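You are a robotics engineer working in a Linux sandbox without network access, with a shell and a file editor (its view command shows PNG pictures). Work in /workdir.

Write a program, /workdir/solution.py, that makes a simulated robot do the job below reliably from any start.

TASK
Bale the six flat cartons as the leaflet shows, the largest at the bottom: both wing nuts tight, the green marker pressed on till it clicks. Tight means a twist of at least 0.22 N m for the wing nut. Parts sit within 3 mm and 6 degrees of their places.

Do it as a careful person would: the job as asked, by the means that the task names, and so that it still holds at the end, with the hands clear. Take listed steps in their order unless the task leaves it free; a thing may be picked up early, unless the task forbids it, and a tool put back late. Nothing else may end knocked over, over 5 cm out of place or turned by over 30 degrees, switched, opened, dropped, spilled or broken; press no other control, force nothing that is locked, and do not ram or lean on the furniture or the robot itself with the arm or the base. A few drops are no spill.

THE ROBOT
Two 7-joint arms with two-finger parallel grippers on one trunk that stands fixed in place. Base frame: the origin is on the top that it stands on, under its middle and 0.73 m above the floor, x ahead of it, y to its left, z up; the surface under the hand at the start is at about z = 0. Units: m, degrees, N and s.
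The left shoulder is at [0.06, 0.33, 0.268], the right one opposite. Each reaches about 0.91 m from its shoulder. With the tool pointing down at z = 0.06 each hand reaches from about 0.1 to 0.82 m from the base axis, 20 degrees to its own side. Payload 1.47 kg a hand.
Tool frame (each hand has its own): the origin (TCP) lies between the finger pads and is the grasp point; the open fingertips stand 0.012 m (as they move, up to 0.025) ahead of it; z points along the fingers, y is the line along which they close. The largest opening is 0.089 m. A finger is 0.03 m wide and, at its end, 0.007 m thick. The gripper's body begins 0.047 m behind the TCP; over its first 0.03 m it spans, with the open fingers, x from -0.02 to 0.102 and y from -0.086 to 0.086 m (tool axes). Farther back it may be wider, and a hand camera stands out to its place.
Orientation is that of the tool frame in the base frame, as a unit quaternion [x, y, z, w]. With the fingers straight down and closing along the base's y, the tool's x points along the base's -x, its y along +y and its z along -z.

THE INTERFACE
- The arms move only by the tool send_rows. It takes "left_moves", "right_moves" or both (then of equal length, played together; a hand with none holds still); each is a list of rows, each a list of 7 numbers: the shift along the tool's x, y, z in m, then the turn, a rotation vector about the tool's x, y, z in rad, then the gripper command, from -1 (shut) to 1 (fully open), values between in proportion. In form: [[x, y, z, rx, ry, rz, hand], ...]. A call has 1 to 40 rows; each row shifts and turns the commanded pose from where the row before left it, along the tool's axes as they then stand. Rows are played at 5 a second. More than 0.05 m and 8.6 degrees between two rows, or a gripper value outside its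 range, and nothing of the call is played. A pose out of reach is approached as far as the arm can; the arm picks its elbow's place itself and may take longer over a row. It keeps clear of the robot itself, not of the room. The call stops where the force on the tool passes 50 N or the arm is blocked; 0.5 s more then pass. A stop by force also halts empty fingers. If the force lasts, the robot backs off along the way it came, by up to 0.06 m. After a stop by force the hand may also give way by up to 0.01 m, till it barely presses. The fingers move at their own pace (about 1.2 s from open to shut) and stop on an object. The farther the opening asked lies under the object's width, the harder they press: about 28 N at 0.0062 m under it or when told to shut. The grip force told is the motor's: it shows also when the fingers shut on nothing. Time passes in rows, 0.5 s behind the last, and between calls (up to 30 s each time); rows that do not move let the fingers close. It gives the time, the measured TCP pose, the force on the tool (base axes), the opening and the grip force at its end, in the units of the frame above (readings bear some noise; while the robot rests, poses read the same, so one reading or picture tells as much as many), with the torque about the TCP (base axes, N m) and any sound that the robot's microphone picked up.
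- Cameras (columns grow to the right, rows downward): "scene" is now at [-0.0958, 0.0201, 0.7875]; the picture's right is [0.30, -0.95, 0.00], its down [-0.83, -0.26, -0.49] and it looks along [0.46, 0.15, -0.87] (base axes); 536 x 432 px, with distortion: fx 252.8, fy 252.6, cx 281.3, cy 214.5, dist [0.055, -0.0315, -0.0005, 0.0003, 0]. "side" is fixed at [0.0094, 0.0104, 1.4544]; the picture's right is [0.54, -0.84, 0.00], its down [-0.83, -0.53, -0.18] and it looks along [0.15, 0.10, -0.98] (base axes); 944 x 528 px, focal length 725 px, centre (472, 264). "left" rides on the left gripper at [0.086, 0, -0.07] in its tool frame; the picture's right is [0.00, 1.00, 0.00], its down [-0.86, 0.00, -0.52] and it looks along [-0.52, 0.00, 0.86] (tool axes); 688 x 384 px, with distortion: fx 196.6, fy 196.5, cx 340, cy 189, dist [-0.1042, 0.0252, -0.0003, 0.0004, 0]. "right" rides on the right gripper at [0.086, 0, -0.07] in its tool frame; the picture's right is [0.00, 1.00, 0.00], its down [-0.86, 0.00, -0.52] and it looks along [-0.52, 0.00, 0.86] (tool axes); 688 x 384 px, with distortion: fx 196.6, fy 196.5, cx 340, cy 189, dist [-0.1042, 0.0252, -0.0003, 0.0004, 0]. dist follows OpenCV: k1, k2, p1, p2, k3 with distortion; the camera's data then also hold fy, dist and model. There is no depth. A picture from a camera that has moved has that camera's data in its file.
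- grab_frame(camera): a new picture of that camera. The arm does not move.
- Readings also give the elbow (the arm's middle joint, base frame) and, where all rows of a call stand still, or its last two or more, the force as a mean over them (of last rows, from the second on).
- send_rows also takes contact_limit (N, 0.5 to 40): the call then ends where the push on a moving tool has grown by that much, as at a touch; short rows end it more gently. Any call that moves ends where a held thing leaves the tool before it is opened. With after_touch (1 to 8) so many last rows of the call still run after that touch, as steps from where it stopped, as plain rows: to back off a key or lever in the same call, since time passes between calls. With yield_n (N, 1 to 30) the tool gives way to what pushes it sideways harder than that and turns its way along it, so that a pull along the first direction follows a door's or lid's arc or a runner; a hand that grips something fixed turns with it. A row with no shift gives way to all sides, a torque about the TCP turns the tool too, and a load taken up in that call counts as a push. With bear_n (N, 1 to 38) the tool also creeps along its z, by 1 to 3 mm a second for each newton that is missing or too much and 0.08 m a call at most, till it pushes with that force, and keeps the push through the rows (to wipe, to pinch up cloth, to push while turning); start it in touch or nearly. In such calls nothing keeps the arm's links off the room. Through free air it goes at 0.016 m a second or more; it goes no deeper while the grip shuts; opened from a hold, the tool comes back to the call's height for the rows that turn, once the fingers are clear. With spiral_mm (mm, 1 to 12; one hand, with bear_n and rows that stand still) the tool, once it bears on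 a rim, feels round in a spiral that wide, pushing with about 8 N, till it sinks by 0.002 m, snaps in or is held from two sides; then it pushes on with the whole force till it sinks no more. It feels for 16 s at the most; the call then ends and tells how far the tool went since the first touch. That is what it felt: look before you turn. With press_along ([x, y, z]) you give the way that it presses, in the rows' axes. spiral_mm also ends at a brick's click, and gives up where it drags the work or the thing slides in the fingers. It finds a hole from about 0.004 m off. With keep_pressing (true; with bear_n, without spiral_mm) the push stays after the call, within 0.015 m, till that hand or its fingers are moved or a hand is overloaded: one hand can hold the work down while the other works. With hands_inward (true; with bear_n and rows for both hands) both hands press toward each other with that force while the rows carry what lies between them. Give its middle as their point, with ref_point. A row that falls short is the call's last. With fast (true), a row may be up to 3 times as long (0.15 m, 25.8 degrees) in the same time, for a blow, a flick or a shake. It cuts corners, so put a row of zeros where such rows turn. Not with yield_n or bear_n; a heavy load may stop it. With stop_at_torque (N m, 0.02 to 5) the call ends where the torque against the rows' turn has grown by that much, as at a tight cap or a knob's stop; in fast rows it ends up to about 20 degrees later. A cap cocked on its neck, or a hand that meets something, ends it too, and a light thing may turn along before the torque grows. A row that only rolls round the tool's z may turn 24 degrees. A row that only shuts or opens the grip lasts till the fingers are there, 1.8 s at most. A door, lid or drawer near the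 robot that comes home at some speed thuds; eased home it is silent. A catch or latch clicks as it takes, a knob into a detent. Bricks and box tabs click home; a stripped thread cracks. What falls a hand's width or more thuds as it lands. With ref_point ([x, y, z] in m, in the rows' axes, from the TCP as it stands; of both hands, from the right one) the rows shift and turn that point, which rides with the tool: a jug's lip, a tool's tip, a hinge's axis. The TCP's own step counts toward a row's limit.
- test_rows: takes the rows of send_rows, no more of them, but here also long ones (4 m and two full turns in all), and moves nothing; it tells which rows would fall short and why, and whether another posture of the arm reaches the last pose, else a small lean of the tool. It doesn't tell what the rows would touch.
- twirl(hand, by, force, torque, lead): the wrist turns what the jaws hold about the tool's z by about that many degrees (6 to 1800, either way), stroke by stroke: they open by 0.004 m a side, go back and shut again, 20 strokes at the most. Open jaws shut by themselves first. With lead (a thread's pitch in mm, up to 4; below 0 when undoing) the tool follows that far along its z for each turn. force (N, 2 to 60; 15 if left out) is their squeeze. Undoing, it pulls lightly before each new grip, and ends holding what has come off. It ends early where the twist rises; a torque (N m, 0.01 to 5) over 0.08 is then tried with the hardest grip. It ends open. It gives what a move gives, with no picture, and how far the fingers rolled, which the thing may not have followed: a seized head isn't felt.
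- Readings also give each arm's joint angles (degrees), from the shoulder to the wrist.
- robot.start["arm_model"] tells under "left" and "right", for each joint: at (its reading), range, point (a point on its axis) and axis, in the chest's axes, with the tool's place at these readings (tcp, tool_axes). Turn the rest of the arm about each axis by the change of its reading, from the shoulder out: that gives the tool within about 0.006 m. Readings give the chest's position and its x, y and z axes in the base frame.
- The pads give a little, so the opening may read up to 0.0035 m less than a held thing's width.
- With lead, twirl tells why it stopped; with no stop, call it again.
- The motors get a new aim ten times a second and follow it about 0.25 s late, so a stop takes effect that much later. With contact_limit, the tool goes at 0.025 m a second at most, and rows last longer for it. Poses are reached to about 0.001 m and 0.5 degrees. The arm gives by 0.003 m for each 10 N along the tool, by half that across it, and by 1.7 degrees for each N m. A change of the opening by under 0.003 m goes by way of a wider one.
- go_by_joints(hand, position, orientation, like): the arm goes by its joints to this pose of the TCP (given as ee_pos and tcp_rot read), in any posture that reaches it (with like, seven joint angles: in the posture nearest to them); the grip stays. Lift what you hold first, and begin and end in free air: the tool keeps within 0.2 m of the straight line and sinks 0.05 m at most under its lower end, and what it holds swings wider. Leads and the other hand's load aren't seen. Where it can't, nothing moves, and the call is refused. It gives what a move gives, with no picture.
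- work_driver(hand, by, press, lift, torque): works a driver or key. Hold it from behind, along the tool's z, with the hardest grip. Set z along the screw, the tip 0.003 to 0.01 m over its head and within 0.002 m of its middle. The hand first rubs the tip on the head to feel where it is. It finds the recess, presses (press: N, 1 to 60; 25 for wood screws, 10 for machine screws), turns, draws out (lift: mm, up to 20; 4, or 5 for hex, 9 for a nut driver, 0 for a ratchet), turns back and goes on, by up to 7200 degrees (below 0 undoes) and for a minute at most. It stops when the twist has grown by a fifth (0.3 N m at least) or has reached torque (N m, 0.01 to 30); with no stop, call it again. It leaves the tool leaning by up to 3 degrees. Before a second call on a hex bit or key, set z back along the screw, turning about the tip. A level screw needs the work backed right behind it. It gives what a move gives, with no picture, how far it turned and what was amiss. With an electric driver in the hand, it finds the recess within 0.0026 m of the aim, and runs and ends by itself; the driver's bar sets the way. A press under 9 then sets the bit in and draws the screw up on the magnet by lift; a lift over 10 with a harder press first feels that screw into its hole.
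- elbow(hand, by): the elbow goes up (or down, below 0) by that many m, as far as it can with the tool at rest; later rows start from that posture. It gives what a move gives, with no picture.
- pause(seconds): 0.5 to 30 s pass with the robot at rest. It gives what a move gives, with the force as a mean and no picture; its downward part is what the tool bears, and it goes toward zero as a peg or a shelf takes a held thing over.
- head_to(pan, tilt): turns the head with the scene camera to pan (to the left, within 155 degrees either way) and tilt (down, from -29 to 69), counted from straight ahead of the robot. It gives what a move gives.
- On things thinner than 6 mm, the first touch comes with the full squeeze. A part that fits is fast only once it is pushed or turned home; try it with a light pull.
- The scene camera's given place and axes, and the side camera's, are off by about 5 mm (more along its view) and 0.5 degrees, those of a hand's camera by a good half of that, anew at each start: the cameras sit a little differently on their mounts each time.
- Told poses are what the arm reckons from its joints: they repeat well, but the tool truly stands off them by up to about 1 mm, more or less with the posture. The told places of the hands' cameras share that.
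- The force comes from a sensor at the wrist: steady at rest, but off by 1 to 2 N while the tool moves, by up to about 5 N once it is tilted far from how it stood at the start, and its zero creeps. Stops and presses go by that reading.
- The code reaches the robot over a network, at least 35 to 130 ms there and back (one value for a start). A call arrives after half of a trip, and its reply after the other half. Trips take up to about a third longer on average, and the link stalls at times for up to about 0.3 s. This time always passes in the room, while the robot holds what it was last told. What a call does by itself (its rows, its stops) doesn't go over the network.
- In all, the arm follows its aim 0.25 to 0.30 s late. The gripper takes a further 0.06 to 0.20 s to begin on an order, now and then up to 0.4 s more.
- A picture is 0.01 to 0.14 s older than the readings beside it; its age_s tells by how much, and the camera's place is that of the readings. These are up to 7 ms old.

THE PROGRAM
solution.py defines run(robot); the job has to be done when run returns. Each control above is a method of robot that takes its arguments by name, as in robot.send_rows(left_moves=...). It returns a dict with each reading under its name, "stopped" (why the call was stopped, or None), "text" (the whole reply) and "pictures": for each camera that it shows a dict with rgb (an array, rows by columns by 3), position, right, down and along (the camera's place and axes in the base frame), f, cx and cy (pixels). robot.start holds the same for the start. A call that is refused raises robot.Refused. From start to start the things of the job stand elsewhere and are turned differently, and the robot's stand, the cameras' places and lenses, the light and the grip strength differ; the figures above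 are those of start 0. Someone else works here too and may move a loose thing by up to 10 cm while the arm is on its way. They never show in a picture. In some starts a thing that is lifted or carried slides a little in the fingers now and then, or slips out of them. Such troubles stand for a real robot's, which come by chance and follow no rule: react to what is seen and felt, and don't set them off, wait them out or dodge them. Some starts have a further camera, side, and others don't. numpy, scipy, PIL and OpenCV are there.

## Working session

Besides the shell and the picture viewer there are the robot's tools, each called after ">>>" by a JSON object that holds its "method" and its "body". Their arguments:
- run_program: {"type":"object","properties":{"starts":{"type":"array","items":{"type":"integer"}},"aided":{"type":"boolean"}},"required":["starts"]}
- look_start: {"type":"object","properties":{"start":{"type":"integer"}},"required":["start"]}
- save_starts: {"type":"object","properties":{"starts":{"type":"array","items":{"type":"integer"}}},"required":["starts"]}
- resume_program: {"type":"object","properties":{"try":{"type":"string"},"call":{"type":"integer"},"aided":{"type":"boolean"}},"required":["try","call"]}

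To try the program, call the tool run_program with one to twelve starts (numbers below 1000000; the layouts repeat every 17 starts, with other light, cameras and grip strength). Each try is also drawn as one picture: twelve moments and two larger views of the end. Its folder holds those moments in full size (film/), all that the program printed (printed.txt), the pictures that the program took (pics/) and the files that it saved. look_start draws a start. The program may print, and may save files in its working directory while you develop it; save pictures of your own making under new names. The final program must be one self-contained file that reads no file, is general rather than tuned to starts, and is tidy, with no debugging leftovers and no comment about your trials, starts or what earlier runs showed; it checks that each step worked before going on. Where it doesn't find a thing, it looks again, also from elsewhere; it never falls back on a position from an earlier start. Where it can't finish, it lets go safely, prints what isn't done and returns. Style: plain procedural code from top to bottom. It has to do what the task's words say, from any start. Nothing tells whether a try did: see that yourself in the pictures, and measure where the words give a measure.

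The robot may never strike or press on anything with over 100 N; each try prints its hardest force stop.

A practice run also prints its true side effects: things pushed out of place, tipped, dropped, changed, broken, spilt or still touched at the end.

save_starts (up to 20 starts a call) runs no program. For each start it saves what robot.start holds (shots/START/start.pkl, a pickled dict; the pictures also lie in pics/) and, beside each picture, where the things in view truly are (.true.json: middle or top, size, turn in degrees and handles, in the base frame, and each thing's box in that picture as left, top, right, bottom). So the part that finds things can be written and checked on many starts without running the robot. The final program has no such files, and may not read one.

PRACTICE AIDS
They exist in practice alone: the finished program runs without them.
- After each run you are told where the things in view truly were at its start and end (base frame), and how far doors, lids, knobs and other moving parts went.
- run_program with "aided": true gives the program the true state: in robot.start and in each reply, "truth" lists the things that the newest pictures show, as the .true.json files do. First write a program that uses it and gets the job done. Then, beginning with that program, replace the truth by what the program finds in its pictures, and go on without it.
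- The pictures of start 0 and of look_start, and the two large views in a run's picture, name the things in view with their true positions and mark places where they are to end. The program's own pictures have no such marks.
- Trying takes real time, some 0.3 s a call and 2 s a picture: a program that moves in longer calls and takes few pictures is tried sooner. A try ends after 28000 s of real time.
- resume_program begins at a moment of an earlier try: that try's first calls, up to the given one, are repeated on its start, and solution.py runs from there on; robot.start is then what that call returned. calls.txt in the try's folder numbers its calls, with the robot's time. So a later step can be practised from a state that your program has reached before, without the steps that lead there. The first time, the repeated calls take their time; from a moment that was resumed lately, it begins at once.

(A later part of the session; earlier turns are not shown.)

```bash
cd /workdir && cat src/3_vision.py
```

```text
# ---------------------------------------------------------------- pictures

def look(hand):
    """A picture from a hand at rest."""
    note(bot.robot.pause(seconds=0.5))
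    return prepare(SimpleNamespace(hand=hand, place=measured(hand), opening=opening(hand),
                                   **bot.robot.grab_frame(camera=hand)['pictures'][hand]))


def prepare(view):
    """Add to a view its brightness and tint, as logarithms, and the pixels that the gripper leaves free."""
    red, green, blue = np.log(cv2.GaussianBlur(view.rgb.astype(np.float32), (0, 0), 0.8) + 5).transpose(2, 0, 1)
    view.light, view.tint, view.shades = (red + green + blue) / 3, np.dstack([red - green, blue - green]), {}
    view.free = np.pad(np.ones(np.subtract(red.shape, 4), np.float32), 2)
    for part in gripper_parts(view.opening)[:3]:
        blank(view, part @ axes_of(view.place).T + view.place[:3])
    return view


def blank(view, points):
    """Leave the outline of a convex thing out of a view."""
    cv2.fillConvexPoly(view.free, cv2.convexHull(project(view, points).round().astype(np.int32)), 0)


def camera_of(view):
    """The camera's place and axes, corrected for the way it sits on its mount."""
    axes = np.array([view.right, view.down, view.along], float).T
    mount = bot.mount[view.hand]
    origin = view.position + axes @ mount[:3] - bot.offset[view.hand] - bot.skew[view.hand]
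    return origin, axes @ Rotation.from_rotvec(mount[3:]).as_matrix()


def slopes(view, points):
    """The rays to points, as a camera without distortion would show them."""
    origin, axes = camera_of(view)
    local = (np.asarray(points, float) - origin) @ axes
    return np.clip(local[..., :2] / np.maximum(local[..., 2:], 1e-3), -2.5, 2.5)


def pixels_of(view, rays):
    x, y = rays[..., 0], rays[..., 1]
    k1, k2, p1, p2, k3 = getattr(view, 'dist', np.zeros(5))
    r2 = x * x + y * y
    gain = 1 + r2 * (k1 + r2 * (k2 + r2 * k3))
    x, y = x * gain + 2 * p1 * x * y + p2 * (r2 + 2 * x * x), y * gain + p1 * (r2 + 2 * y * y) + 2 * p2 * x * y
    return np.stack([view.f * x + view.cx, getattr(view, 'fy', view.f) * y + view.cy], -1)


def project(view, points):
    """The pixels (column, row) at which points show."""
    return pixels_of(view, slopes(view, points))


def sample(image, pixels):
    return ndimage.map_coordinates(image, [pixels[..., 1], pixels[..., 0]], order=1)


def grid(xs, ys):
    return np.stack(np.meshgrid(xs, ys, indexing='ij'), -1)


def balance(views):
    """Learn each camera's colour cast from the strip of table in front of the robot, leaving out anything blue."""
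    strip = at_level(grid(np.arange(0.07, 0.145, 0.005), np.arange(-0.24, 0.24, 0.005)).reshape(-1, 2), 0)
    for hand in HANDS:
        tints = []
        for view in views:
            pixels = project(view, strip)
            columns, rows = pixels[sample(view.free, pixels) > 0.99].astype(int).T
            tints += [view.tint[rows, columns]] if view.hand == hand else []
        tints = np.vstack(tints)
        bot.cast[hand] = np.median(tints[tints[:, 1] < tints[:, 0] + 0.15], 0)


def shade(view, colour):
    """How much each pixel looks like a colour: about 1 where it does, and about 0 on the table."""
    if colour not in view.shades:
        tint = view.tint - bot.cast[view.hand]
        if colour == 'hole':
            image = -view.light - 1.5 * (tint[..., 1] - tint[..., 0]).clip(0, 0.25)
        else:
            aim = np.array(TINTS[colour])
            share = tint @ aim / (aim @ aim)
            astray = np.linalg.norm(tint - share.clip(-1, 1.7)[..., None] * aim, axis=-1)
            image = share.clip(-0.5, 1.7 if colour == 'grey' else 1.2) * np.exp(-(astray / (0.07 + 0.3 * np.linalg.norm(aim))) ** 4)
            if colour == 'grey':
                image *= (view.light - np.median(view.light) + 1.1).clip(0, 0.4) / 0.4
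        view.shades[colour] = image.astype(np.float32)
    return view.shades[colour]


# ---------------------------------------------------------------- finding things

def disc(xy, radius, z):
    return at_level(xy[:2] + radius * heading(np.arange(0, 360, 15)).T, z)


def looks(kind, place, lift=0.0):
    """What shows of a thing: convex patches, as (points, colour, weight)."""
    def here(points):
        return at_level(place[:2] + turned(np.array(points)[:, :2], place[2]), np.array(points)[:, 2] + lift)

    if kind == 'hole':
        return [(disc(place, HOLE_RADIUS, BOARD_TOP), 'hole', 1)]
    if kind == 'leaflet':
        return [(here([(0.3 * k * LEAFLET_LEAN - SIZES[kind][0] / 2, side * LEAFLET_WIDTH / 2, 0.3 * k * LEAFLET_TOP)
                       for k in (0, 1) for side in (1, -1)]), 'grey', 1)]
    if kind == 'nut':
        wings = [here([(end * r, side * 0.002, z) for r, z in ((0.009, 0.014), (0.021, NUT_TOP)) for side in (1, -1)])
                 for end in (1, -1)]
        return [(disc(place, 0.004, HUB_TOP + lift), 'hole', 2), (disc(place, HUB_RADIUS, HUB_TOP + lift), 'grey', 1),
                *[(wing, 'grey', 1) for wing in wings]]
    length, width, foot, top = SIZES[kind]
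    if kind == 'post':
        foot, top = (foot, foot + 0.02) if lift else (BOARD_TOP, top)
    elif kind in CARTONS:
        foot = top - 0.02
    patches = [(body((length - 0.005 * (kind in CARTONS), width, foot + lift, top + lift), place), COLOURS[kind], 1)]
    if kind == 'bar':
        patches += [(disc(place[:2] + end * STUDS[1, 1] * heading(place[2]), 0.005, top + lift), 'blue', -1) for end in (1, -1)]
    if kind in CARTONS:
        patches += [(body((0.004, 0.02, top, top), place + np.r_[end * (length / 2 - 0.005) * heading(place[2]), 0]),
                     COLOURS[kind], 4) for end in (1, -1)]
    return patches


def contrast(views, patches):
    """How well the outlines of patches lie on edges of their colours in the views: summed, and per pixel."""
    total, count = 0.0, 10.0
    for view in views:
        for points, colour, weight in patches:
            hull = cv2.convexHull(slopes(view, points).astype(np.float32))[:, 0]
            hull = np.vstack([hull, hull[:1]])
            along = np.r_[0, np.linalg.norm(np.diff(hull, axis=0), axis=1).cumsum()]
            ticks = np.linspace(0, along[-1], int(np.clip(along[-1] * view.f, 16, 400)))
            rim = pixels_of(view, np.c_[np.interp(ticks, along, hull[:, 0]), np.interp(ticks, along, hull[:, 1])])
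            rim, step = (rim[1:] + rim[:-1]) / 2, np.diff(rim, axis=0)
            length = np.linalg.norm(step, axis=1) + 1e-9
            inward = 1.2 * step[:, ::-1] * [-1, 1] / length[:, None]
            inner, outer = sample(shade(view, colour), np.array([rim + inward, rim - inward]))
            seen = length * (sample(view.free, rim) > 0.99)
            total, count = total + weight * seen @ (inner - outer), count + seen.sum()
    return total, total / count


def settle(views, kind, place, span, lift=0.0, turn=True):
    """Shift and turn a thing till its outline fits the views best. Returns its place and the contrast there."""
    def score(trial):
        return contrast(views, looks(kind, trial, lift))[0]

    degrees = {'nut': 4000, 'marker': 0, 'post': 0, 'hole': 0}.get(kind, 400) * turn
    moves = np.array([[1, 0, 0], [0, 1, 0], [1, 1, 0], [1, -1, 0], [0, 0, degrees]][:5 if degrees else 4])
    ticks = np.linspace(-span, span, 2 * int(span / 0.002) + 1)
    for _ in range(2 if degrees else 1):
        place = max((place + [x, y, 0] for x in ticks for y in ticks), key=score)
        if degrees:
            place = max((place + [0, 0, yaw] for yaw in degrees * np.linspace(-0.0225, 0.0225, 31)), key=score)
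        for step in (0.002, 0.001, 0.0005, 0.00025):
            for _ in range(8):
                last, place = place, max([place, *(place + step * np.vstack([moves, -moves]))], key=score)
                if place is last:
                    break
    return place, contrast(views, looks(kind, place, lift))[1]


def from_above(views, colour, cells, z):
    """A colour's shade on a level, from all the views that show it, the steepest counting most."""
    total, weights = 0.0, 1e-6
    for view in views:
        pixels = project(view, at_level(cells, z))
        aside = np.linalg.norm(cells - view.position[:2], axis=-1) / (view.position[2] - z)
        weight = sample(view.free, pixels) * np.exp(-(aside / 0.6) ** 2)
        total, weights = total + weight * sample(shade(view, colour), pixels), weights + weight
    return (total / weights).astype(np.float32)


def overlap(kind, offsets, yaw, margin=0.006):
    """Which offsets between two things of a kind would make them overlap."""
    return inside(offsets, yaw, 2 * np.array(SIZES[kind][:2]), margin)


def taken_by(names, cells):
    """Which places lie within any of the named obstacles."""
    return np.any([inside(cells - [x, y], yaw, (length, width), 0.008)
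                   for name in names for x, y, yaw, length, width, _ in job.blocks.get(name, [])], 0)


def occupied(kind, cells):
    """Which places cannot hold a waiting thing of this kind, since something else is there."""
    return taken_by(['wall', 'robot', 'board', 'bare'] + ['leaflet'] * (kind != 'leaflet')
                    + ['holder', 'rack', ('bar', 0)] * (kind == 'nut'), cells)


def candidates(views, kind, cells, count):
    """The places on the open table where it looks most as if a thing of this kind were there."""
    size = {'nut': (2 * HUB_RADIUS, 2 * HUB_RADIUS, 0, HUB_TOP)}.get(kind, SIZES[kind])
    image = from_above(views, COLOURS[kind], cells, size[3])
    ticks = CELL * np.arange(-int(max(size[:2]) / 2 / CELL) - 12, int(max(size[:2]) / 2 / CELL) + 13)
    yaws = [0] if size[0] == size[1] else np.arange(-90, 90, 3) if kind == 'bar' else np.arange(-21, 22, 1.5)
    scores = []
    for yaw in yaws:
        core, around = inside(grid(ticks, ticks), yaw, size), inside(grid(ticks, ticks), yaw, size, 0.012)
        scores.append(cv2.filter2D(image, -1, core / core.sum() - (around & ~core) / (around & ~core).sum(),
                                   borderType=cv2.BORDER_CONSTANT))
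    score, found = np.max(scores, 0), []
    score[occupied(kind, cells)] = -1
    for _ in range(count):
        at = np.unravel_index(score.argmax(), score.shape)
        found.append(np.r_[cells[at], yaws[np.argmax([each[at] for each in scores])]])
        score[overlap(kind, cells - cells[at], found[-1][2])] = -1
    return found


def find(views, kind, around=None):
    """The places of the things of a kind that the views show, the plainest first."""
    if around is not None:
        cells = around[:2] + grid(*[np.arange(-0.17, 0.17, CELL)] * 2)
    elif kind == 'leaflet':
        cells = job.board[:2] + grid(np.arange(0.06, BENCH_BEHIND - 0.14, CELL), np.arange(-1.1, 0.4, CELL))
    else:
        cells = grid(np.arange(0, 0.75, CELL), np.arange(-0.55, 0.55, CELL))
    count, least = WANTED[kind]
    fits = [settle(views, kind, place, 0.008) for place in candidates(views, kind, cells, 2 * count + 2)]
    found = []
    for place, score in sorted(fits, key=lambda fit: -fit[1]):
        doubled = any(overlap(kind, place[:2] - other[:2], other[2], 0.15 if kind == 'leaflet' else 0.006) for other in found)
        if score > least and not doubled and not occupied(kind, place[:2]):
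            found.append(place)
    return found[:count]


def by_its_end(kind, view, place):
    """A standing carton's place, set right along its length by the end that lies under the camera."""
    length, _, foot, top = SIZES[kind]
    forward = place[2] + 180 * (abs(wrap(view.place[3] - place[2])) < 90)
    along = length / 2 + np.arange(-0.09, 0.09, 0.0005)
    cells = turned(grid(along, np.array([-9, -8, -2, -1, 0, 1, 2, 8, 9]) / 1000), forward)
    pixels = project(view, at_level(place[:2] + cells, top))
    colours = np.array([sample(image, pixels) for image in (view.light / 2, view.tint[..., 0], view.tint[..., 1])])
    stands_out = np.minimum(*[np.linalg.norm(colours[..., 2:7] - flank.mean(-1, keepdims=True), axis=0).mean(-1)
                              for flank in (colours[..., :2], colours[..., 7:])])
    end = along[np.cumsum(stands_out.clip(0, 0.18) - 0.09).argmax()]
    camera = camera_of(view)[0]
    beyond = (camera[:2] - place[:2]) @ heading(forward) - end  # a camera beyond the end sees its foot instead
    end += -beyond * (top - foot) / (camera[2] - top) if beyond > 0 else CARTON_CORNER
    return place + np.r_[(end - length / 2) * heading(forward), 0]


def locate(kind, view, place):
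    """Where a thing that was last seen at a place is now, by a close view; None if it is not there."""
    seen, score = settle([view], kind, place, 0.012)
    if score > 1.2 * WANTED[kind][1]:
        return by_its_end(kind, view, seen) if kind in CARTONS else seen
    return None


def held(kind, view, drop):
    """How far the middle of the held part lies from the TCP, along the fingers' faces."""
    middle = view.place[:3] + axes_of(view.place) @ bot.load[view.hand].mean(0)
    seen, score = settle([view], kind, np.r_[middle[:2], view.place[3]], 0.01, view.place[2] - drop - SIZES[kind][2])
    return ((seen if score > WANTED[kind][1] else middle)[:2] - view.place[:2]) @ heading(view.place[3])


def off_centre(kind, level, view):
    """How far the top carton lies off the board's middle: across, and along at either of its flaps."""
    def edge(side, along):
        outward = np.arange(-0.015, 0.011 if kind == 'large' else 0.03, 0.00025)
        cells = grid(outward + np.abs(side) @ CARTONS[kind] / 2, along + np.linspace(-0.02, 0.02, 21)) @ [side, np.abs(side[::-1])]
        profile = sample(shade(view, COLOURS[kind]), project(view, at_level(on_board(cells), level + CARTON_THICK))).mean(1)
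        return outward[ndimage.gaussian_filter1d(profile, 5, order=1).argmin()]

    return np.array([edge(np.array(side), along) - edge(-np.array(side), along) for side, along in EDGES]) / 2


def fit_mount(hand, views):
    """Work out from the board's holes how the camera sits on the hand. Returns the board's place, as this hand sees it."""
    sightings = []
    for view in views:
        for hole in HOLES:
            place, score = settle([view], 'hole', np.r_[on_board(hole), 0], 0.012)
            if score > 0.12:
                sightings.append((view, hole, project(view, at_level(place[:2], BOARD_TOP))))

    def misses(values):
        bot.mount[hand] = values[:6]
        return np.concatenate([values[:6] / np.repeat([0.015, 0.04], 3)] + [
            project(view, at_level(values[6:8] + turned(hole, values[8]), BOARD_TOP)) - pixel for view, hole, pixel in sightings])

    result = least_squares(misses, np.r_[np.zeros(6), job.board], x_scale=[0.001] * 8 + [0.1], loss='cauchy', f_scale=0.7)
    if np.sum(np.linalg.norm(misses(result.x)[6:].reshape(-1, 2), axis=1) < 1.2) < 8:
        raise Trouble('the holes of the board cannot be made out')
    return result.x[6:]


# ---------------------------------------------------------------- finding a part that has fallen

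def without_lookalikes(view, kind):
    """Leave out of a view the things in their places that have the colour of this kind of part."""
    names = {'post': ['posts'], 'nut': ['studs', 'pin', 'nuts']}.get(kind, []) + [(kind, index) for index in range(WANTED[kind][0])]
    for name in names:
        for x, y, yaw, length, width, top in job.blocks.get(name, []):
            blank(view, body((length + 0.005, width + 0.005, ground(np.array([x, y])), top), np.array([x, y, yaw])))
    if kind in ('nut', 'marker'):  # the rim of the medium cartons is grey with a green stripe
        (inner_x, inner_y), (x, y) = np.array(CARTONS['small']) / 2, np.array(CARTONS['medium']) / 2 + 0.002
        for xs, ys in (((inner_x, x), (-y, y)), ((-x, x), (inner_y, y))):
            strip = box_points(xs, ys, (BOARD_TOP + 2 * CARTON_THICK, BOARD_TOP + 4 * CARTON_THICK))
            for side in (1, -1):
                blank(view, at_level(on_board(side * strip[:, :2]), strip[:, 2]))
    return view


def blobs(views, kind, count):
    """The places on any level where a patch of a part's colour stands out most."""
    cells = grid(np.arange(-0.03, 0.75, CELL), np.arange(-0.55, 0.75, CELL))
    level = ground(cells) + 0.01
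    image = from_above(views, COLOURS[kind], cells, level).clip(0, 1)
    size = SIZES[kind][1] / CELL
    score = cv2.GaussianBlur(image, (0, 0), 0.4 * size) - cv2.GaussianBlur(image, (0, 0), 1.5 * size)
    score[taken_by(['wall', 'robot', 'leaflet', 'bare'], cells)] = -1
    found = []
    for _ in range(count):
        at = np.unravel_index(score.argmax(), score.shape)
        found.append(np.r_[cells[at], level[at]])
        score[np.linalg.norm(cells - cells[at], axis=-1) < 0.04] = -1
    return found


def pieces_of(kind):
    """Points round each convex piece of a part, about its middle, with z along its axis."""
    length, width, foot, top = SIZES[kind]
    if kind == 'nut':
        wing = np.array([(out, side, up - top / 2) for out, up in WING for side in (0.0015, -0.0015)])
        return [body((width, width, -top / 2, HUB_TOP - top / 2), np.zeros(3)), wing, wing * [-1, 1, 1]]
    return [body((length, width, (foot - top) / 2, (top - foot) / 2), np.zeros(3))]


def covered(view, image, pieces):
    """The sum of an image within the outline of some convex pieces, for each of many poses."""
    sums = []
    for outlines in zip(*[(project(view, piece) * 16).astype(np.int32) for piece in pieces]):
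        left, top, width, height = cv2.boundingRect(np.vstack(outlines).clip(0) // 16)
        window = image[top:top + height + 1, left:left + width + 1]
        mask = np.zeros(window.shape, np.uint8)
        for outline in outlines if window.size else []:
            cv2.fillConvexPoly(mask, cv2.convexHull(outline) - (16 * left, 16 * top), 1, shift=4)
        sums.append(window[mask > 0].sum())
    return np.array(sums)


def pose_of(views, kind, near):
    """The middle and the axes of a part that lies in any way near a point, and the share of it that shows in its colour."""
    pieces, random, count = pieces_of(kind), np.random.default_rng(0), 150
    size = np.linalg.norm(np.vstack(pieces), axis=1).max()
    holes = {'nut': [(-1, -NUT_TOP / 2), (1, HUB_TOP - NUT_TOP / 2)], 'marker': [(-1, -MARKER_TOP / 2)]}.get(kind, [])
    colours, darks, scales = [], [], [view.f / np.linalg.norm(view.position - near) for view in views]
    for view, scale in zip(views, scales):
        colour = (255 * shade(view, COLOURS[kind]).clip(0, 1)).astype(np.uint8)
        around = cv2.medianBlur(colour, int(2 * SIZES[kind][1] * scale) * 2 + 1)
        colours.append((cv2.subtract(colour, around) / 255 - 0.3) * view.free)
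        dark = (cv2.blur(view.light, (int(0.02 * scale) | 1,) * 2) - view.light).clip(0, 0.6) / 0.6 - 0.4
        darks.append(cv2.blur(dark * view.free, (int(0.005 * scale) | 1,) * 2) * (0.009 * scale) ** 2)

    def score(middles, axes):
        total = 0.0
        for view, colour, dark in zip(views, colours, darks):
            total += covered(view, colour, [piece @ axes.transpose(0, 2, 1) + middles[:, None] for piece in pieces])
            for side, up in holes:
                facing = side * (axes[:, :, 2] * (view.position - middles)).sum(1) > 0
                total += facing * sample(dark, project(view, middles + up * axes[:, :, 2]))
        return total

    cells = near[:2] + grid(*[np.arange(-0.021, 0.022, 0.003)] * 2).reshape(-1, 2)
    cells = np.vstack([at_level(cells, z) for z in np.arange(0.005, 0.11, 0.004)])
    patch = sum(sample(cv2.GaussianBlur(colour, (0, 0), 0.006 * scale), project(view, cells))
                for view, colour, scale in zip(views, colours, scales))
    middles = np.tile(cells[patch.argmax()], (count, 1))
    tilts = random.choice([0] if kind == 'bar' else [0, 90, 90, 180], count)
    axes = Rotation.from_euler('zxz', np.c_[random.normal(0, 15, count), tilts, random.uniform(0, 360, count)], degrees=True).as_matrix()
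    scores = score(middles, axes)
    for span, steps, keep in ((0.25 * size, 25, 40), (0.1 * size, 40, 12), (0.0015, 60, 4), (0.0005, 60, 1)):
        for _ in range(steps):
            shifts, turns = random.normal(0, span, (2, len(scores), 3)) * random.random((2, len(scores), 3))
            new_middles, new_axes = middles + shifts, Rotation.from_rotvec(turns / size).as_matrix() @ axes
            new = score(new_middles, new_axes)
            better = new > scores
            middles[better], axes[better], scores[better] = new_middles[better], new_axes[better], new[better]
        best = np.argsort(-scores)[:keep]
        middles, axes, scores = middles[best], axes[best], scores[best]
    area = sum(covered(view, view.free / 2 + 0.5, [(piece @ axes[0].T + middles)[None] for piece in pieces])[0] for view in views)
    return middles[0], axes[0], scores[0] / max(area, 1)
```

```bash
cd /workdir && cat src/4_steps.py
```

```text
# ---------------------------------------------------------------- getting to know the table

def remember(kind, places):
    """Note where the loose things of a kind lie; they are obstacles too."""
    job.loose[kind] = list(places)
    for index in range(WANTED[kind][0]):
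        job.blocks[kind, index] = [block(place, place[2], SIZES[kind][:2], SIZES[kind][3]) for place in places[index:index + 1]]


def fix_board(board):
    job.board = np.asarray(board, float)
    job.blocks['board'] = [block(board, board[2], BOARD_SIZE, BOARD_TOP)]
    job.blocks['studs'] = [block(xy, 0, (0.008, 0.008), STUD_TOP) for xy in on_board(STUDS)]
    job.blocks['wall'] = [block(on_board([BENCH_BEHIND + 0.1, 0]), board[2], (0.2, 3), 1.0)]


def views_from(hand, yaw, stations):
    use(hand)
    views = []
    for xy in stations:
        travel(hand, spot(within_reach(hand, xy, low=0.22), HIGH, yaw), OPEN)
        views.append(look(hand))
    return views


def table_views(shift):
    """Pictures of the whole table from high up."""
    return (views_from('right', -90, grid([0.35], [-0.27, -0.07, 0.13])[0] + shift)
            + views_from('left', 90, grid([0.35], [0.22, 0.44])[0] + shift))


def rack_views(shift):
    """Pictures along the cartons that stand to the left of the board, if any are still there."""
    if not any(job.left[kind] for kind in CARTONS):
        return []
    return views_from('left', 180, on_board(grid([-0.03], [0.37, 0.29, 0.21])[0]) + shift / 4)


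def take_stock(table, rack):
    """Find the leaflets and every part that is still to be fitted."""
    leaflets = find(table, 'leaflet')
    if leaflets:
        job.blocks['leaflet'] = [
            block(place[:2] + (LEAFLET_DEPTH + share * LEAFLET_LEAN - SIZES['leaflet'][0]) / 2 * heading(place[2]), place[2],
                  (LEAFLET_DEPTH - share * LEAFLET_LEAN, LEAFLET_WIDTH), (share + 1 / 6) * LEAFLET_TOP)
            for place in leaflets for share in np.arange(6) / 6]
    for kind, count in job.left.items():
        views, around = (rack, on_board([0, 0.3])) if kind in CARTONS else (table, None)
        remember(kind, find(views, kind, around)[:count] if count else [])
        stand, size, top = ('rack', (0.11, 0.036), RACK_TOP) if kind in CARTONS else ('holder', (0.044, 0.044), HOLDER_TOP)
        if count == WANTED[kind][0] and kind in ('post', *CARTONS):
            job.blocks[stand] += [block(place, place[2], size, top) for place in job.loose[kind]]


def calibrate(hand, views):
    """Learn from the board how this hand's camera is mounted. Returns the board's place, as this hand sees it."""
    use(hand)
    touch = spot(within_reach(hand, job.board, high=0.7), BOARD_TOP + tip_reach(0), bearing(hand, job.board) + 180)
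    travel(hand, raised(hand, touch, HIGH), 0)
    move(hand, shifted(touch, [0, 0, 0.012]))
    if not feel(hand, shifted(touch, [0, 0, -0.012]), 3):
        raise Trouble('the board is not where it was seen')
    bot.offset[hand] = np.array([0, 0, measured(hand)[2] - touch[2]])
    bot.aim[hand] = measured(hand)
    views = [view for view in views if view.hand == hand]
    for wrist, aside in ((45, (0, 0.04)), (135, (-0.04, 0)), (225, (0, -0.04)), (315, (0.02, 0))):
        xy = within_reach(hand, job.board[:2] + aside, high=0.66)
        rise(hand, 0.17)
        travel(hand, spot(xy, 0.17, bearing(hand, xy) + wrist), OPEN)
        views.append(look(hand))
    move(hand, raised(hand, bot.aim[hand], HIGH))
    return fit_mount(hand, views)


SHIFTS = np.array([[0, 0], [0.12, 0.06], [-0.07, -0.08]])


def get_ready():
    """Find the board, calibrate both hands on it and find the parts."""
    for hand in HANDS:
        raise_elbow(hand, spot(PARK[hand], HIGH, bearing(hand, PARK[hand]) + 180))
    table = []
    for shift in SHIFTS:
        table += table_views(shift)
        balance(table)
        boards = find(table, 'board')
        if boards:
            break
    else:
        raise Trouble('the board was not found')
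    fix_board(boards[0])
    rack = rack_views(SHIFTS[0])
    boards = {hand: calibrate(hand, table + rack) for hand in HANDS[::-1]}
    fix_board(np.mean(list(boards.values()), 0))
    for hand in HANDS:
        bot.skew[hand][:2] = boards[hand][:2] - job.board[:2]
    take_stock(table, rack)
    if 'leaflet' not in job.blocks or any(len(job.loose[kind]) < count for kind, count in job.left.items()):
        take_stock(table + table_views(SHIFTS[1]), rack + rack_views(SHIFTS[1]))


def search(kind):
    """Look the table over anew, and from elsewhere too while a thing of this kind is missing."""
    table, rack = [], []
    for shift in SHIFTS:
        table += table_views(shift)
        rack += rack_views(shift)
        take_stock(table, rack)
        if len(job.loose[kind]) == job.left[kind]:
            return
        job.blocks['bare'] = []


# ---------------------------------------------------------------- taking and fitting parts

EVERY_WAY = range(0, 360, 15)
LEANS = ((0, 0.0), (20, 0.003), (-20, 0.003))


def grasps(kind, place):
    """The ways to take a thing, as (spot, opening)."""
    both_ways = (place[2], place[2] + 180)
    if kind == 'post':
        return [(spot(place, 0.060 + higher, yaw, (0, lean)), 0.032) for yaw in EVERY_WAY for lean, higher in LEANS]
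    if kind == 'marker':
        return [(spot(place, 0.029 + higher, yaw, (0, lean)), 0.042) for yaw in EVERY_WAY for lean, higher in LEANS]
    if kind == 'nut':
        return [(spot(place, NUT_GRASP + higher, yaw + off, (0, lean)), 0.036)
                for yaw in both_ways for off in (0, -18, 18) for lean, higher in LEANS]
    if kind == 'bar':
        return [(spot(place[:2] - off * heading(yaw), 0.028, yaw), width)
                for yaw in both_ways for off in (0.02, 0.032) for width in (0.05, 0.041)]
    return [(spot(place, RACK_FLOOR + CARTONS[kind][0] - 0.001, yaw), 0.024) for yaw in both_ways]


def holds(hand, kind):
    return -0.004 < opening(hand) - SIZES[kind][1] < 0.003


def taking_options(kind, index, place):
    neighbours = [(other, slot) for other in CARTONS for slot in (0, 1) if kind in CARTONS]
    return [Option(hand, [shifted(grasp, [0, 0, 0.07]), grasp], width, [(kind, index), *neighbours], 0.02 * abs(grasp[5]))
            for grasp, width in grasps(kind, place) for hand in HANDS]


def take(kind, goals):
    """Pick up a waiting thing with a hand that also reaches one of the goals. Returns the hand and the grasp's height."""
    reaches = {(hand, lean): any(strain(hand, shifted(goal, [0, 0, 0, 0, 0, lean])) < 0.97 for goal in goals)
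               for hand in HANDS for lean, _ in LEANS}
    for attempt in range(6):
        if not job.loose[kind]:
            break
        hand, (hover, grasp), width, ((_, index), *_), _ = approach([
            option for index, place in enumerate(job.loose[kind]) for option in taking_options(kind, index, place)
            if reaches[option.hand, option.spots[0][5]]])
        others = list(job.loose[kind])
        place = others.pop(index)
        seen = locate(kind, look(hand), place)
        if seen is None:
            job.blocks['bare'].append(block(place, 0, (0.002, 0.002), 0))
            search(kind)
            continue
        remember(kind, [seen] + others)
        turn = wrap(seen[2] - place[2], 180)
        if np.linalg.norm(seen[:2] - place[:2]) > 0.006 or abs(turn) > 5:
            continue
        grasp = spot(seen[:2] + turned(grasp[:2] - place[:2], turn), grasp[2], grasp[3] + turn, grasp[4:])
        move(hand, shifted(grasp, [0, 0, 0.045]))
        if not feel(hand, grasp, 5):
            height = measured(hand)[2]
            grip(hand, 0)
            if holds(hand, kind):
                remember(kind, others)
                sagged = np.subtract(SIZES[kind], (0, 0, 0.012, 0))
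                bot.load[hand] = (body(sagged, seen) - grasp[:3]) @ axes_of(grasp)
                return hand, height
        grip(hand, width)
        rise(hand, hover[2])
    raise Trouble(f'the {NAMES[kind]} could not be picked up')


def let_go(hand):
    bot.load.clear()
    grip(hand, opening(hand) + 0.018)
    rise(hand, bot.aim[hand][2] + 0.05)


def fit(hand, kind, target, yaws, drop, rim, seat):
    """Carry the held part over its target and lower it past the rim to the seat.

    drop is how far the part's underside is below the TCP.
    """
    lean = bot.aim[hand][4:]
    overs = [spot(target, rim + drop + 0.025, yaw, lean) for yaw in yaws]
    over = approach([Option(hand, [over], opening(hand)) for over in overs]).spots[0]
    middle = held(kind, look(hand), drop)
    for count, nudge in enumerate(np.array([[0, 0], [0, 0], [3, 0], [-3, 0], [0, 3], [0, -3], [6, 0], [-6, 0]]) / 1000):
        goal = spot(target + turned(nudge - [middle, 0], over[3]), rim + drop, over[3], lean)
        halfway = goal[2] - (rim - seat) / 2
        move(hand, shifted(goal, [0, 0, 0.008]))
        feel(hand, at_height(goal, seat + drop - 0.006), 3)
        if measured(hand)[2] > goal[2] - 0.002 and count == 0:
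            drop, before = max(drop, measured(hand)[2] - rim), middle
            middle = held(kind, look(hand), drop)
            if abs(middle - before) > 0.0015:
                rise(hand, rim + drop + 0.008)
                continue
        if measured(hand)[2] > seat + drop + 0.003:
            press(hand, 8, spiral_mm=4)
        if measured(hand)[2] < halfway:
            return
        rise(hand, rim + drop + 0.008)
        middle = held(kind, look(hand), drop)
    raise Trouble(f'the {NAMES[kind]} does not go on')


def set_post(hole):
    hand, height = take('post', [spot(hole, 0.11, yaw) for yaw in EVERY_WAY])
    rise(hand, height + 0.04, step=0.015)
    fit(hand, 'post', hole, EVERY_WAY, height - POST_FOOT, BOARD_TOP, POST_FOOT)
    let_go(hand)
    seen = locate('post', look(hand), np.r_[hole, 0])
    if seen is None or np.linalg.norm(seen[:2] - hole) > 0.005:
        raise Trouble('the post does not stand in its hole')


def laying_spot(kind, level, yaw, slope, pitch, width, bite, ahead):
    """The hand's spot when a carton stands on its near edge and its far edge lies on the lower finger."""
    short = CARTONS[kind][0]
    out = np.r_[heading(job.board[2]), 0]
    up = np.array([0, 0, 1.0])
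    (cos_s, sin_s), (cos_p, sin_p) = heading(slope), heading(pitch)
    edge = np.r_[job.board[:2], level] + out * (ahead - short / 2) + short * (out * cos_s + up * sin_s)
    tcp = edge + (up * cos_p - out * sin_p) * width / 2 + (out * cos_p + up * sin_p) * (tip_reach(width) - bite)
    return spot(tcp, tcp[2], yaw, (90 - pitch) * heading(job.board[2] + 90 - yaw))


def lay_carton(kind, level):
    """Stand a carton on the pile by its near edge and lower its far edge on the opening fingers."""
    short, long = CARTONS[kind]
    ahead = 0.005 if kind == 'large' else 0.015
    stands = [laying_spot(kind, level, job.board[2] + side, 50, 50, CARTON_THICK, 0.026, ahead) for side in (90, -90)]
    hand, height = take(kind, stands)
    stand = min(stands, key=lambda place: strain(hand, place))
    rise(hand, height + 0.06, step=0.02)
    travel(hand, shifted(stand, [*0.02 * heading(job.board[2]), 0.11]))
    # Coming down along the carton's own slope lands its edge in the same place however far it has slid.
    backward = -axes_of(stand)[:, 2]
    move(hand, shifted(stand, 0.035 * backward))
    feel(hand, shifted(stand, 0.0007 * backward), 4)
    bot.load.clear()
    grip(hand, CARTON_THICK + 0.005)
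    last_slope, path = np.degrees(np.arcsin(0.023 / short)), []
    for share in np.arange(1, 17) / 16:
        width = CARTON_THICK + (0.085 - CARTON_THICK) * min(1, 1.15 * share)
        path.append((laying_spot(kind, level, stand[3], 50 + (last_slope - 50) * share, 50 + 13 * share ** 1.5, width,
                                 0.026 - 0.006 * share, ahead - 0.005 * share), width))
    play(hand, path)
    move(hand, shifted(bot.aim[hand], -0.035 * axes_of(bot.aim[hand])[:, 2]), step=0.005)
    rise(hand, 0.15)


def pushing_spot(xy, level, yaw, lean, outward):
    """Where the shut fingers, just over a level, touch the edge of a carton that lies on it."""
    _, across, along = axes_of(spot(xy, 0, yaw, lean)).T
    outward = np.r_[outward, 0]
    corner = at_level(xy, level + 0.002 + 0.015 * heading(abs(lean[1]))[1]) + 0.005 * max(along @ outward, 0) * outward
    tcp = corner - tip_reach(0) * along + FINGER_THICK * np.sign(across @ outward) * across
    return spot(tcp, tcp[2], yaw, lean)


def push_edge(kind, level, side, along, further):
    """Push a carton's edge in to its line with the shut fingers; side is the edge's outward normal on the board."""
    edge = on_board(side * (np.array(CARTONS[kind]) / 2 - further) + along * np.abs(side[::-1]))
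    outward = turned(side, job.board[2])
    spots = [pushing_spot(edge, level, yaw_of(outward) + turn, lean, outward)
             for turn in (90, -90) for lean in ((0, 0), (20, 0), (-20, 0), (0, 20), (0, -20))]
    hand, (_, outer, inner) = approach([
        Option(hand, [shifted(inner, [*0.02 * outward, 0.016]), shifted(inner, 0.02 * outward), inner], 0, ['pile'],
               0.02 * np.hypot(*inner[4:])) for inner in spots for hand in HANDS])[:2]
    if not feel(hand, outer, 3):
        feel(hand, inner, 5)
        move(hand, shifted(bot.aim[hand], 0.004 * outward))
    rise(hand, outer[2] + 0.03)


def view_of_pile():
    over = spot(on_board([-0.04, 0]), 0.21, job.board[2] + 180)
    return look(approach([Option(hand, [spot(within_reach(hand, over, high=0.7), 0.21, over[3])], OPEN) for hand in HANDS]).hand)


def square_carton(kind, level):
    """Push the top carton to the middle of the board, till a picture shows it there."""
    trim, pushed = np.zeros(len(EDGES)), np.zeros(len(EDGES), bool)
    for allowed in (0.0012, 0.0018, 0.0018, 0.002, 0.0022, 0.0025):
        off = off_centre(kind, level, view_of_pile())
        across, lengthwise = off[0], off[1:].mean()
        askew = abs(np.degrees((off[1] - off[2]) / (EDGES[1][1] - EDGES[2][1]))) > 3
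        if np.hypot(across, lengthwise) < allowed and not askew:
            return
        trim += 0.6 * (np.array([across, lengthwise, lengthwise]) * pushed).clip(-0.003, 0.003)
        pushed = np.array([abs(across) > 0.0008] + [abs(lengthwise) > 0.0008 or askew] * 2)
        signs = np.sign(off if askew else [across, lengthwise, lengthwise])
        for index in np.flatnonzero(pushed):
            side, along = EDGES[index]
            push_edge(kind, level, signs[index] * np.array(side), along, signs[index] * trim[index])
    raise Trouble(f'a {NAMES[kind]} does not lie in the middle')


def set_bar():
    yaws = job.board[2] + np.array([90, -90])
    hand, drop = take('bar', [spot(job.board, 0.15, yaw) for yaw in yaws])
    rise(hand, drop + 0.03, step=0.01)
    fit(hand, 'bar', job.board[:2], yaws, drop, STUD_TOP, STACK_TOP)
    let_go(hand)
    seen, score = settle([view_of_pile()], 'bar', job.board + [0, 0, 90], 0.008, STACK_TOP)
    if score < WANTED['bar'][1] or np.linalg.norm(seen[:2] - job.board[:2]) > 0.005 or abs(seen[2] - job.board[2] - 90) > 2:
        raise Trouble('the press bar does not lie on the studs')


def twist(hand):
    return bot.reading[hand + '_moment'][2]


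def half_turn(nut, **options):
    """Take a nut by its hub and turn it down by up to half a turn. Returns True once it is tight.

    nut.start is the spot, wound back, where its wings lie between the fingers.
    """
    hand = nut.hand
    move(hand, nut.start, SWING)
    if np.linalg.norm(measured(hand)[:2] - nut.start[:2]) > 0.001:
        move(hand, nut.start)
    slack = twist(hand)
    grip(hand, 0)
    if not holds(hand, 'nut'):
        raise Trouble('the wing nut is not between the fingers')
    before, axis = measured(hand), nut.start[:2]
    if roll(hand, -min(180, roll_of(hand, nut.start) - 15), PITCH / 2, **options):
        while roll_of(hand, bot.aim[hand]) > 20 and twist(hand) - slack < TIGHT:
            roll(hand, -5, rest=4)
    else:
        axis = (before[:2] + measured(hand)[:2]) / 2  # the stud has led the hand round its own axis
    tight = twist(hand) - slack >= TIGHT
    grip(hand, SWING)
    yaw = bot.aim[hand][3] + 180 * (roll_of(hand, bot.aim[hand]) < 165)
    nut.start = spot(0.3 * nut.start[:2] + 0.7 * axis, max(nut.start[2] - PITCH / 2, BAR_TOP + NUT_GRASP), yaw)
    return tight


def start_nut(stud):
    """Put a nut on a stud, catch its thread and run it down till it nearly meets the bar."""
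    hand, drop = take('nut', [spot(stud, 0.15, yaw) for yaw in EVERY_WAY])
    rise(hand, drop + 0.03, step=0.015)
    fit(hand, 'nut', stud, bearing(hand, stud) + np.array([290, 260, 110, 80]), drop, STUD_TOP, THREAD_START)
    bot.load.clear()
    grip(hand, SWING)
    yaw = bot.aim[hand][3] + 180 * (roll_of(hand, bot.aim[hand]) < 180)
    nut = SimpleNamespace(hand=hand, start=spot(stud, THREAD_START + NUT_GRASP, yaw))
    for _ in range(2):
        half_turn(nut, bear_n=4)
    while nut.start[2] > BAR_TOP + NUT_GRASP + 0.002 and not half_turn(nut, stop_at_torque=TIGHT / 2):
        pass
    job.blocks['nuts'].append(block(stud, 0, (WING_SPAN, WING_SPAN), BAR_TOP + NUT_TOP + 0.004))
    rise(hand, 0.16)
    return nut


def tighten(nut):
    use(nut.hand)
    travel(nut.hand, at_height(nut.start, 0.15), SWING)
    if not any(half_turn(nut, stop_at_torque=TIGHT / 2) for _ in range(20)):
        raise Trouble('a wing nut does not get tight')
    rise(nut.hand, 0.16)


def set_marker():
    hand, drop = take('marker', [spot(job.board, 0.15, yaw) for yaw in EVERY_WAY])
    rise(hand, drop + 0.03, step=0.015)
    bot.sounds.clear()
    fit(hand, 'marker', job.board[:2], EVERY_WAY, drop, STACK_TOP + PIN_TOP, BAR_TOP)
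    for force in (8, 12, 16):
        if not bot.sounds:
            press(hand, force)
    let_go(hand)
    if not bot.sounds:
        raise Trouble('the marker did not click')
```

```bash
cd /workdir && cat src/5_rescue.py
```

```text
# ---------------------------------------------------------------- getting a fallen part back

def close_views(kind, point):
    """Pictures of a point from three sides."""
    views = []
    for wrist in (70, 180, 290):
        places = {hand: within_reach(hand, point, high=0.66) for hand in HANDS}
        lowest = point[2] + (0.18 if kind == 'bar' else 0.115)
        hand = approach([Option(hand, [spot(xy, lowest + higher, bearing(hand, xy) + wrist + aside)], OPEN,
                                cost=5 * higher + 0.003 * abs(aside) + 8 * np.linalg.norm(xy - point[:2]))
                         for hand, xy in places.items() for higher in (0, 0.04, 0.08, 0.13, 0.19) for aside in (0, 30, -30)]).hand
        views.append(without_lookalikes(look(hand), kind))
    return views


def leads(kind, hint):
    """Points where a missing part may be: the hinted one, then whatever pictures from high up suggest."""
    if hint is not None:
        yield hint
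    views = []
    for shift in SHIFTS:
        views += [without_lookalikes(view, kind) for view in table_views(shift)]
        fits = [pose_of(views[-5:], kind, point) for point in blobs(views, kind, 6)]
        yield from [middle for middle, _, share in sorted(fits, key=lambda fit: -fit[2])[:3] if share > SHOWN / 3]


def track_down(kind, hint):
    """The middle and the axes of a missing part."""
    for point in leads(kind, hint):
        middle, axes, share = pose_of(close_views(kind, point), kind, point)
        if share > SHOWN:
            return middle, axes
    raise Trouble(f'the {NAMES[kind]} was not found')


def pinches(kind):
    """How a part can be pinched, in its own frame: (the way the fingers close, the width, the point between them, the leans)."""
    width, leans = SIZES[kind][1], (0, -15, 15, -30, 30)
    if kind == 'nut':
        return ([(np.r_[heading(yaw), 0], width, (0, 0, -0.005), leans) for yaw in (90, 270)]
                + [(np.r_[heading(yaw + off), 0], 0.043, (0, 0, 0.008), (0,)) for yaw in (0, 180) for off in (21, -21)])
    if kind == 'bar':
        return [(np.r_[heading(yaw), 0], width, (x, 0, 0), leans) for yaw in (90, 270) for x in (0.02, -0.02, 0.035, -0.035)]
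    ups = (0.025, -0.025, 0.012, -0.012) if kind == 'post' else (0,)
    return ([(np.r_[heading(yaw), 0], width, (0, 0, up), leans) for yaw in EVERY_WAY for up in ups]
            + [(np.array([0, 0, end]), SIZES[kind][3] - SIZES[kind][2], (0, 0, 0), leans) for end in (1, -1)])


def righting(kind, load, axis, width):
    """The lean of the hand that sets a held part down most nearly upright, and the tilt that is left."""
    gripper, best = np.vstack(gripper_parts(width)), (0.0, 180.0)
    axis = axis * np.sign(axis[0] - axis[2]) if kind == 'post' else axis
    wanted = np.degrees(np.arctan2(axis[0], -axis[2]))
    for lean in sorted(np.clip([wanted, *range(-30, 71, 5)], -30, 70), key=lambda lean: abs(wrap(lean - wanted))):
        up = axes_of(spot((0, 0), 0, 0, (0, lean)))[2]
        if (gripper @ up).min() > (load @ up).min() + 0.001:
            return lean, np.degrees(np.arccos(np.clip(axis @ up, -1, 1)))
    return best


def rescuing_options(kind, middle, axes, random):
    """The ways to take a part however it lies; those that can then stand it up cost least."""
    points = np.vstack(pieces_of(kind)) @ axes.T + middle
    underside = max(points[:, 2].min(), ground(middle[:2]))
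    options = []
    for closing, width, point, leans in pinches(kind):
        across, point = axes @ closing, middle + axes @ point
        if abs(across[2]) > (0.2 if len(leans) == 1 else 0.55):
            continue
        for lean in leans:
            tool = Rotation.from_euler('ZXY', [yaw_of(across) - 90, np.degrees(np.arcsin(across[2])), lean], degrees=True).as_matrix() @ DOWN
            corner = np.array([-0.015 * lean / 30, -np.sign(across[2]) * width / 2, tip_reach(width)])
            finger = np.vstack(gripper_parts(width + 0.014)[:2])
            for bite in (0.011, 0.005) if len(leans) > 1 else (0.02,):
                grasp = spot_of(point - tool @ (corner * [1, 0, 1]) - [0, 0, bite], tool)
                grasp[2] += max(underside + 0.0008 - (finger @ tool[2]).min() - grasp[2], 0)
                depth = tip_reach(width) - (point - grasp[:3]) @ tool[:, 2]
                _, tilt = righting(kind, (points - grasp[:3]) @ tool, axes[:, 2] @ tool, width)
                cost = ((tilt > TOPPLE[kind]) + 0.005 * tilt + 0.004 * abs(lean) + 0.5 * abs(across[2])
                        + 60 * max(0.008 - depth, 0) + 0.3 * random.random())
                options += [Option(hand, [shifted(grasp, [0, 0, 0.06]), grasp], min(width + 0.014, OPEN), cost=cost)
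                            for hand in HANDS if depth > 0.003]
    return options, points


def set_down(hand, lean):
    """Set the held part on a free spot of the table beside the board. Returns the point where it was left."""
    cells = on_board(grid(np.arange(-0.08, 0.31, 0.03), np.arange(-0.38, -0.19, 0.03)).reshape(-1, 2))
    rooms = np.array([min(clearance([spot(xy, 0, 0)], np.zeros((1, 3)), ['table']), 0.09) for xy in cells])
    load = bot.load[hand] @ axes_of(spot((0, 0), 0, 0, lean)).T
    downs = [(spot(cells[index] - turned(load.mean(0)[:2], yaw), 0.001 - load[:, 2].min(), yaw, lean), rooms[index])
             for index in np.argsort(-rooms)[:30] for yaw in EVERY_WAY]
    _, down = approach([Option(hand, [shifted(down, [0, 0, 0.03]), down], min(opening(hand) + 0.018, OPEN), ['table'],
                               np.linalg.norm(down[:2] - bot.aim[hand][:2]) - 10 * room) for down, room in downs]).spots
    feel(hand, shifted(down, [0, 0, -0.02]), 2)
    left_at = down[:3] + axes_of(down) @ bot.load[hand].mean(0)
    let_go(hand)
    rise(hand, 0.14)
    return left_at


def stand_up(kind, middle, axes, random):
    """Take a fallen part and set it down on the open table, as nearly upright as the hand can turn it."""
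    options, points = rescuing_options(kind, middle, axes, random)
    hand, (hover, grasp), width = approach(options)[:3]
    move(hand, shifted(grasp, [0, 0, 0.035]))
    if feel(hand, grasp, 4) and measured(hand)[2] > grasp[2] + 0.003:
        raise Trouble(f'the fingers do not get down beside the {NAMES[kind]}')
    grip(hand, 0)
    if abs(opening(hand) + 0.014 - width) > 0.008:
        grip(hand, width)
        raise Trouble(f'the {NAMES[kind]} is not between the fingers')
    bot.load[hand] = (points - grasp[:3]) @ axes_of(grasp)
    lean, _ = righting(kind, bot.load[hand], axes[:, 2] @ axes_of(grasp), opening(hand))
    rise(hand, hover[2], step=0.01)
    return set_down(hand, (0, lean))


def free_hands():
    """Set down what a hand still holds, and get it clear. Returns the point where a part was left, if any."""
    hand, left_at = bot.busy, None
    try:
        if hand in bot.load and opening(hand) > 0.002:
            rise(hand, bot.aim[hand][2] + 0.04, step=0.01)
            left_at = set_down(hand, bot.aim[hand][4:])
    except Trouble:
        if opening(hand) > 0.002:
            feel(hand, at_height(bot.aim[hand], 0.02), 3)
    bot.load.clear()
    grip(hand, min(opening(hand) + 0.01, OPEN))
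    rise(hand, 0.16)
    return left_at


def rescue(kind, hint, seat, awkward):
    """Find a part that has gone astray and get it to stand where it can be taken like any other.

    Returns True if it turns out to stand at its seat already. An awkward one is moved at least once.
    """
    random = np.random.default_rng(int(bot.reading['clock']))
    for attempt in range(8):
        middle, axes = track_down(kind, hint)
        length, width, foot, top = SIZES[kind]
        upright, level = (abs(axes[2, 2]) if kind == 'post' else axes[2, 2]) > 0.985, middle[2] - (top - foot) / 2
        place = np.r_[middle[:2], yaw_of(axes[:, 0]) * (length != width)]
        if upright and seat is not None and np.linalg.norm(np.r_[middle[:2], level] - seat) < 0.005:
            return True
        if upright and level < 0.007 and not awkward and max(map(merit, taking_options(kind, -1, place))) > 0:
            remember(kind, [place] + job.loose[kind])
            return False
        try:
            hint, awkward = stand_up(kind, middle, axes, random), False
        except Trouble as trouble:
            print(f'Trying again: {trouble}.')
            left_at = free_hands()
            hint = None if isinstance(trouble, Slipped) else middle if left_at is None else left_at
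    raise Trouble(f'the {NAMES[kind]} could not be stood up again')


# ---------------------------------------------------------------- the job

def with_part(kind, step, *arguments, seat=None):
    """Do a step that fits one part, and do it anew if the part slips away or does not go on."""
    for attempt in range(6):
        try:
            result = step(*arguments)
            break
        except Trouble as trouble:
            print(f'Trying again: {trouble}.')
        hint, result = free_hands(), None
        awkward = len(job.loose[kind]) == job.left[kind]
        if kind in CARTONS:
            search(kind)
            continue
        if awkward:
            hint = at_level(job.loose[kind][0][:2], 0.01)
            remember(kind, job.loose[kind][1:])
        if rescue(kind, hint, seat, awkward):
            break
    else:
        raise Trouble(f'the {NAMES[kind]} could not be fitted')
    job.left[kind] -= 1
    return result


def bale():
    get_ready()
    for hole in sorted(on_board(HOLES), key=lambda hole: radius_of('left', hole)):
        with_part('post', set_post, hole, seat=at_level(hole, POST_FOOT))
        job.blocks['posts'].append(block(hole, 0, (0.014, 0.014), POST_TOP))
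    for count, kind in enumerate(['large', 'large', 'medium', 'medium', 'small', 'small']):
        level = BOARD_TOP + count * CARTON_THICK
        with_part(kind, lay_carton, kind, level)
        job.blocks['pile'].append(block(job.board, job.board[2], CARTONS[kind], level + CARTON_THICK))
        square_carton(kind, level)
    with_part('bar', set_bar, seat=at_level(job.board[:2], STACK_TOP))
    job.blocks['bar'] = [block(job.board, job.board[2] + 90, BAR_SIZE, BAR_TOP)]
    job.blocks['pin'] = [block(job.board, 0, (0.008, 0.008), STACK_TOP + PIN_TOP)]
    first, second = [with_part('nut', start_nut, stud) for stud in on_board(STUDS)]
    for nut in (second, first, second):
        tighten(nut)
    job.tight = True
    with_part('marker', set_marker)


def run(robot):
    bot.robot, bot.reading, bot.busy = robot, robot.start, HANDS[0]
    for hand in HANDS:
        bot.offset[hand], bot.skew[hand], bot.mount[hand] = np.zeros(3), np.zeros(3), np.zeros(6)
        bot.aim[hand], bot.width[hand] = measured(hand), opening(hand)
    job.left = {kind: WANTED[kind][0] for kind in ('post', *CARTONS, 'bar', 'nut', 'marker')}
    job.blocks = {name: [] for name in ('holder', 'rack', 'posts', 'pile', 'nuts', 'bare')}
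    job.blocks['table'] = [block((0, 0), 0, (3, 3), 0)]
    job.blocks['robot'] = ([block(xy, 0, (0.09, 0.09), 0.3) for xy in (*SHOULDER.values(), (0, 0))]
                           + [block(xy, 0, (0.11, 0.11), 0.015) for xy in SHOULDER.values()])
    try:
        bale()
        print('The bale is done.')
    except (Trouble, robot.Refused) as trouble:
        undone = [f'fit {count} x {NAMES[kind]}' for kind, count in job.left.items() if count] + ['tighten the nuts'] * (not job.tight)
        print(f'Stopped: {trouble}. Not done: {", ".join(undone)}.')
    try:
        if bot.load or bot.aim[bot.busy][2] < 0.15:
            free_hands()
        for hand in HANDS:
            park(hand)
    except (Trouble, robot.Refused) as trouble:
        print(f'The hands stay where they are: {trouble}.')
```

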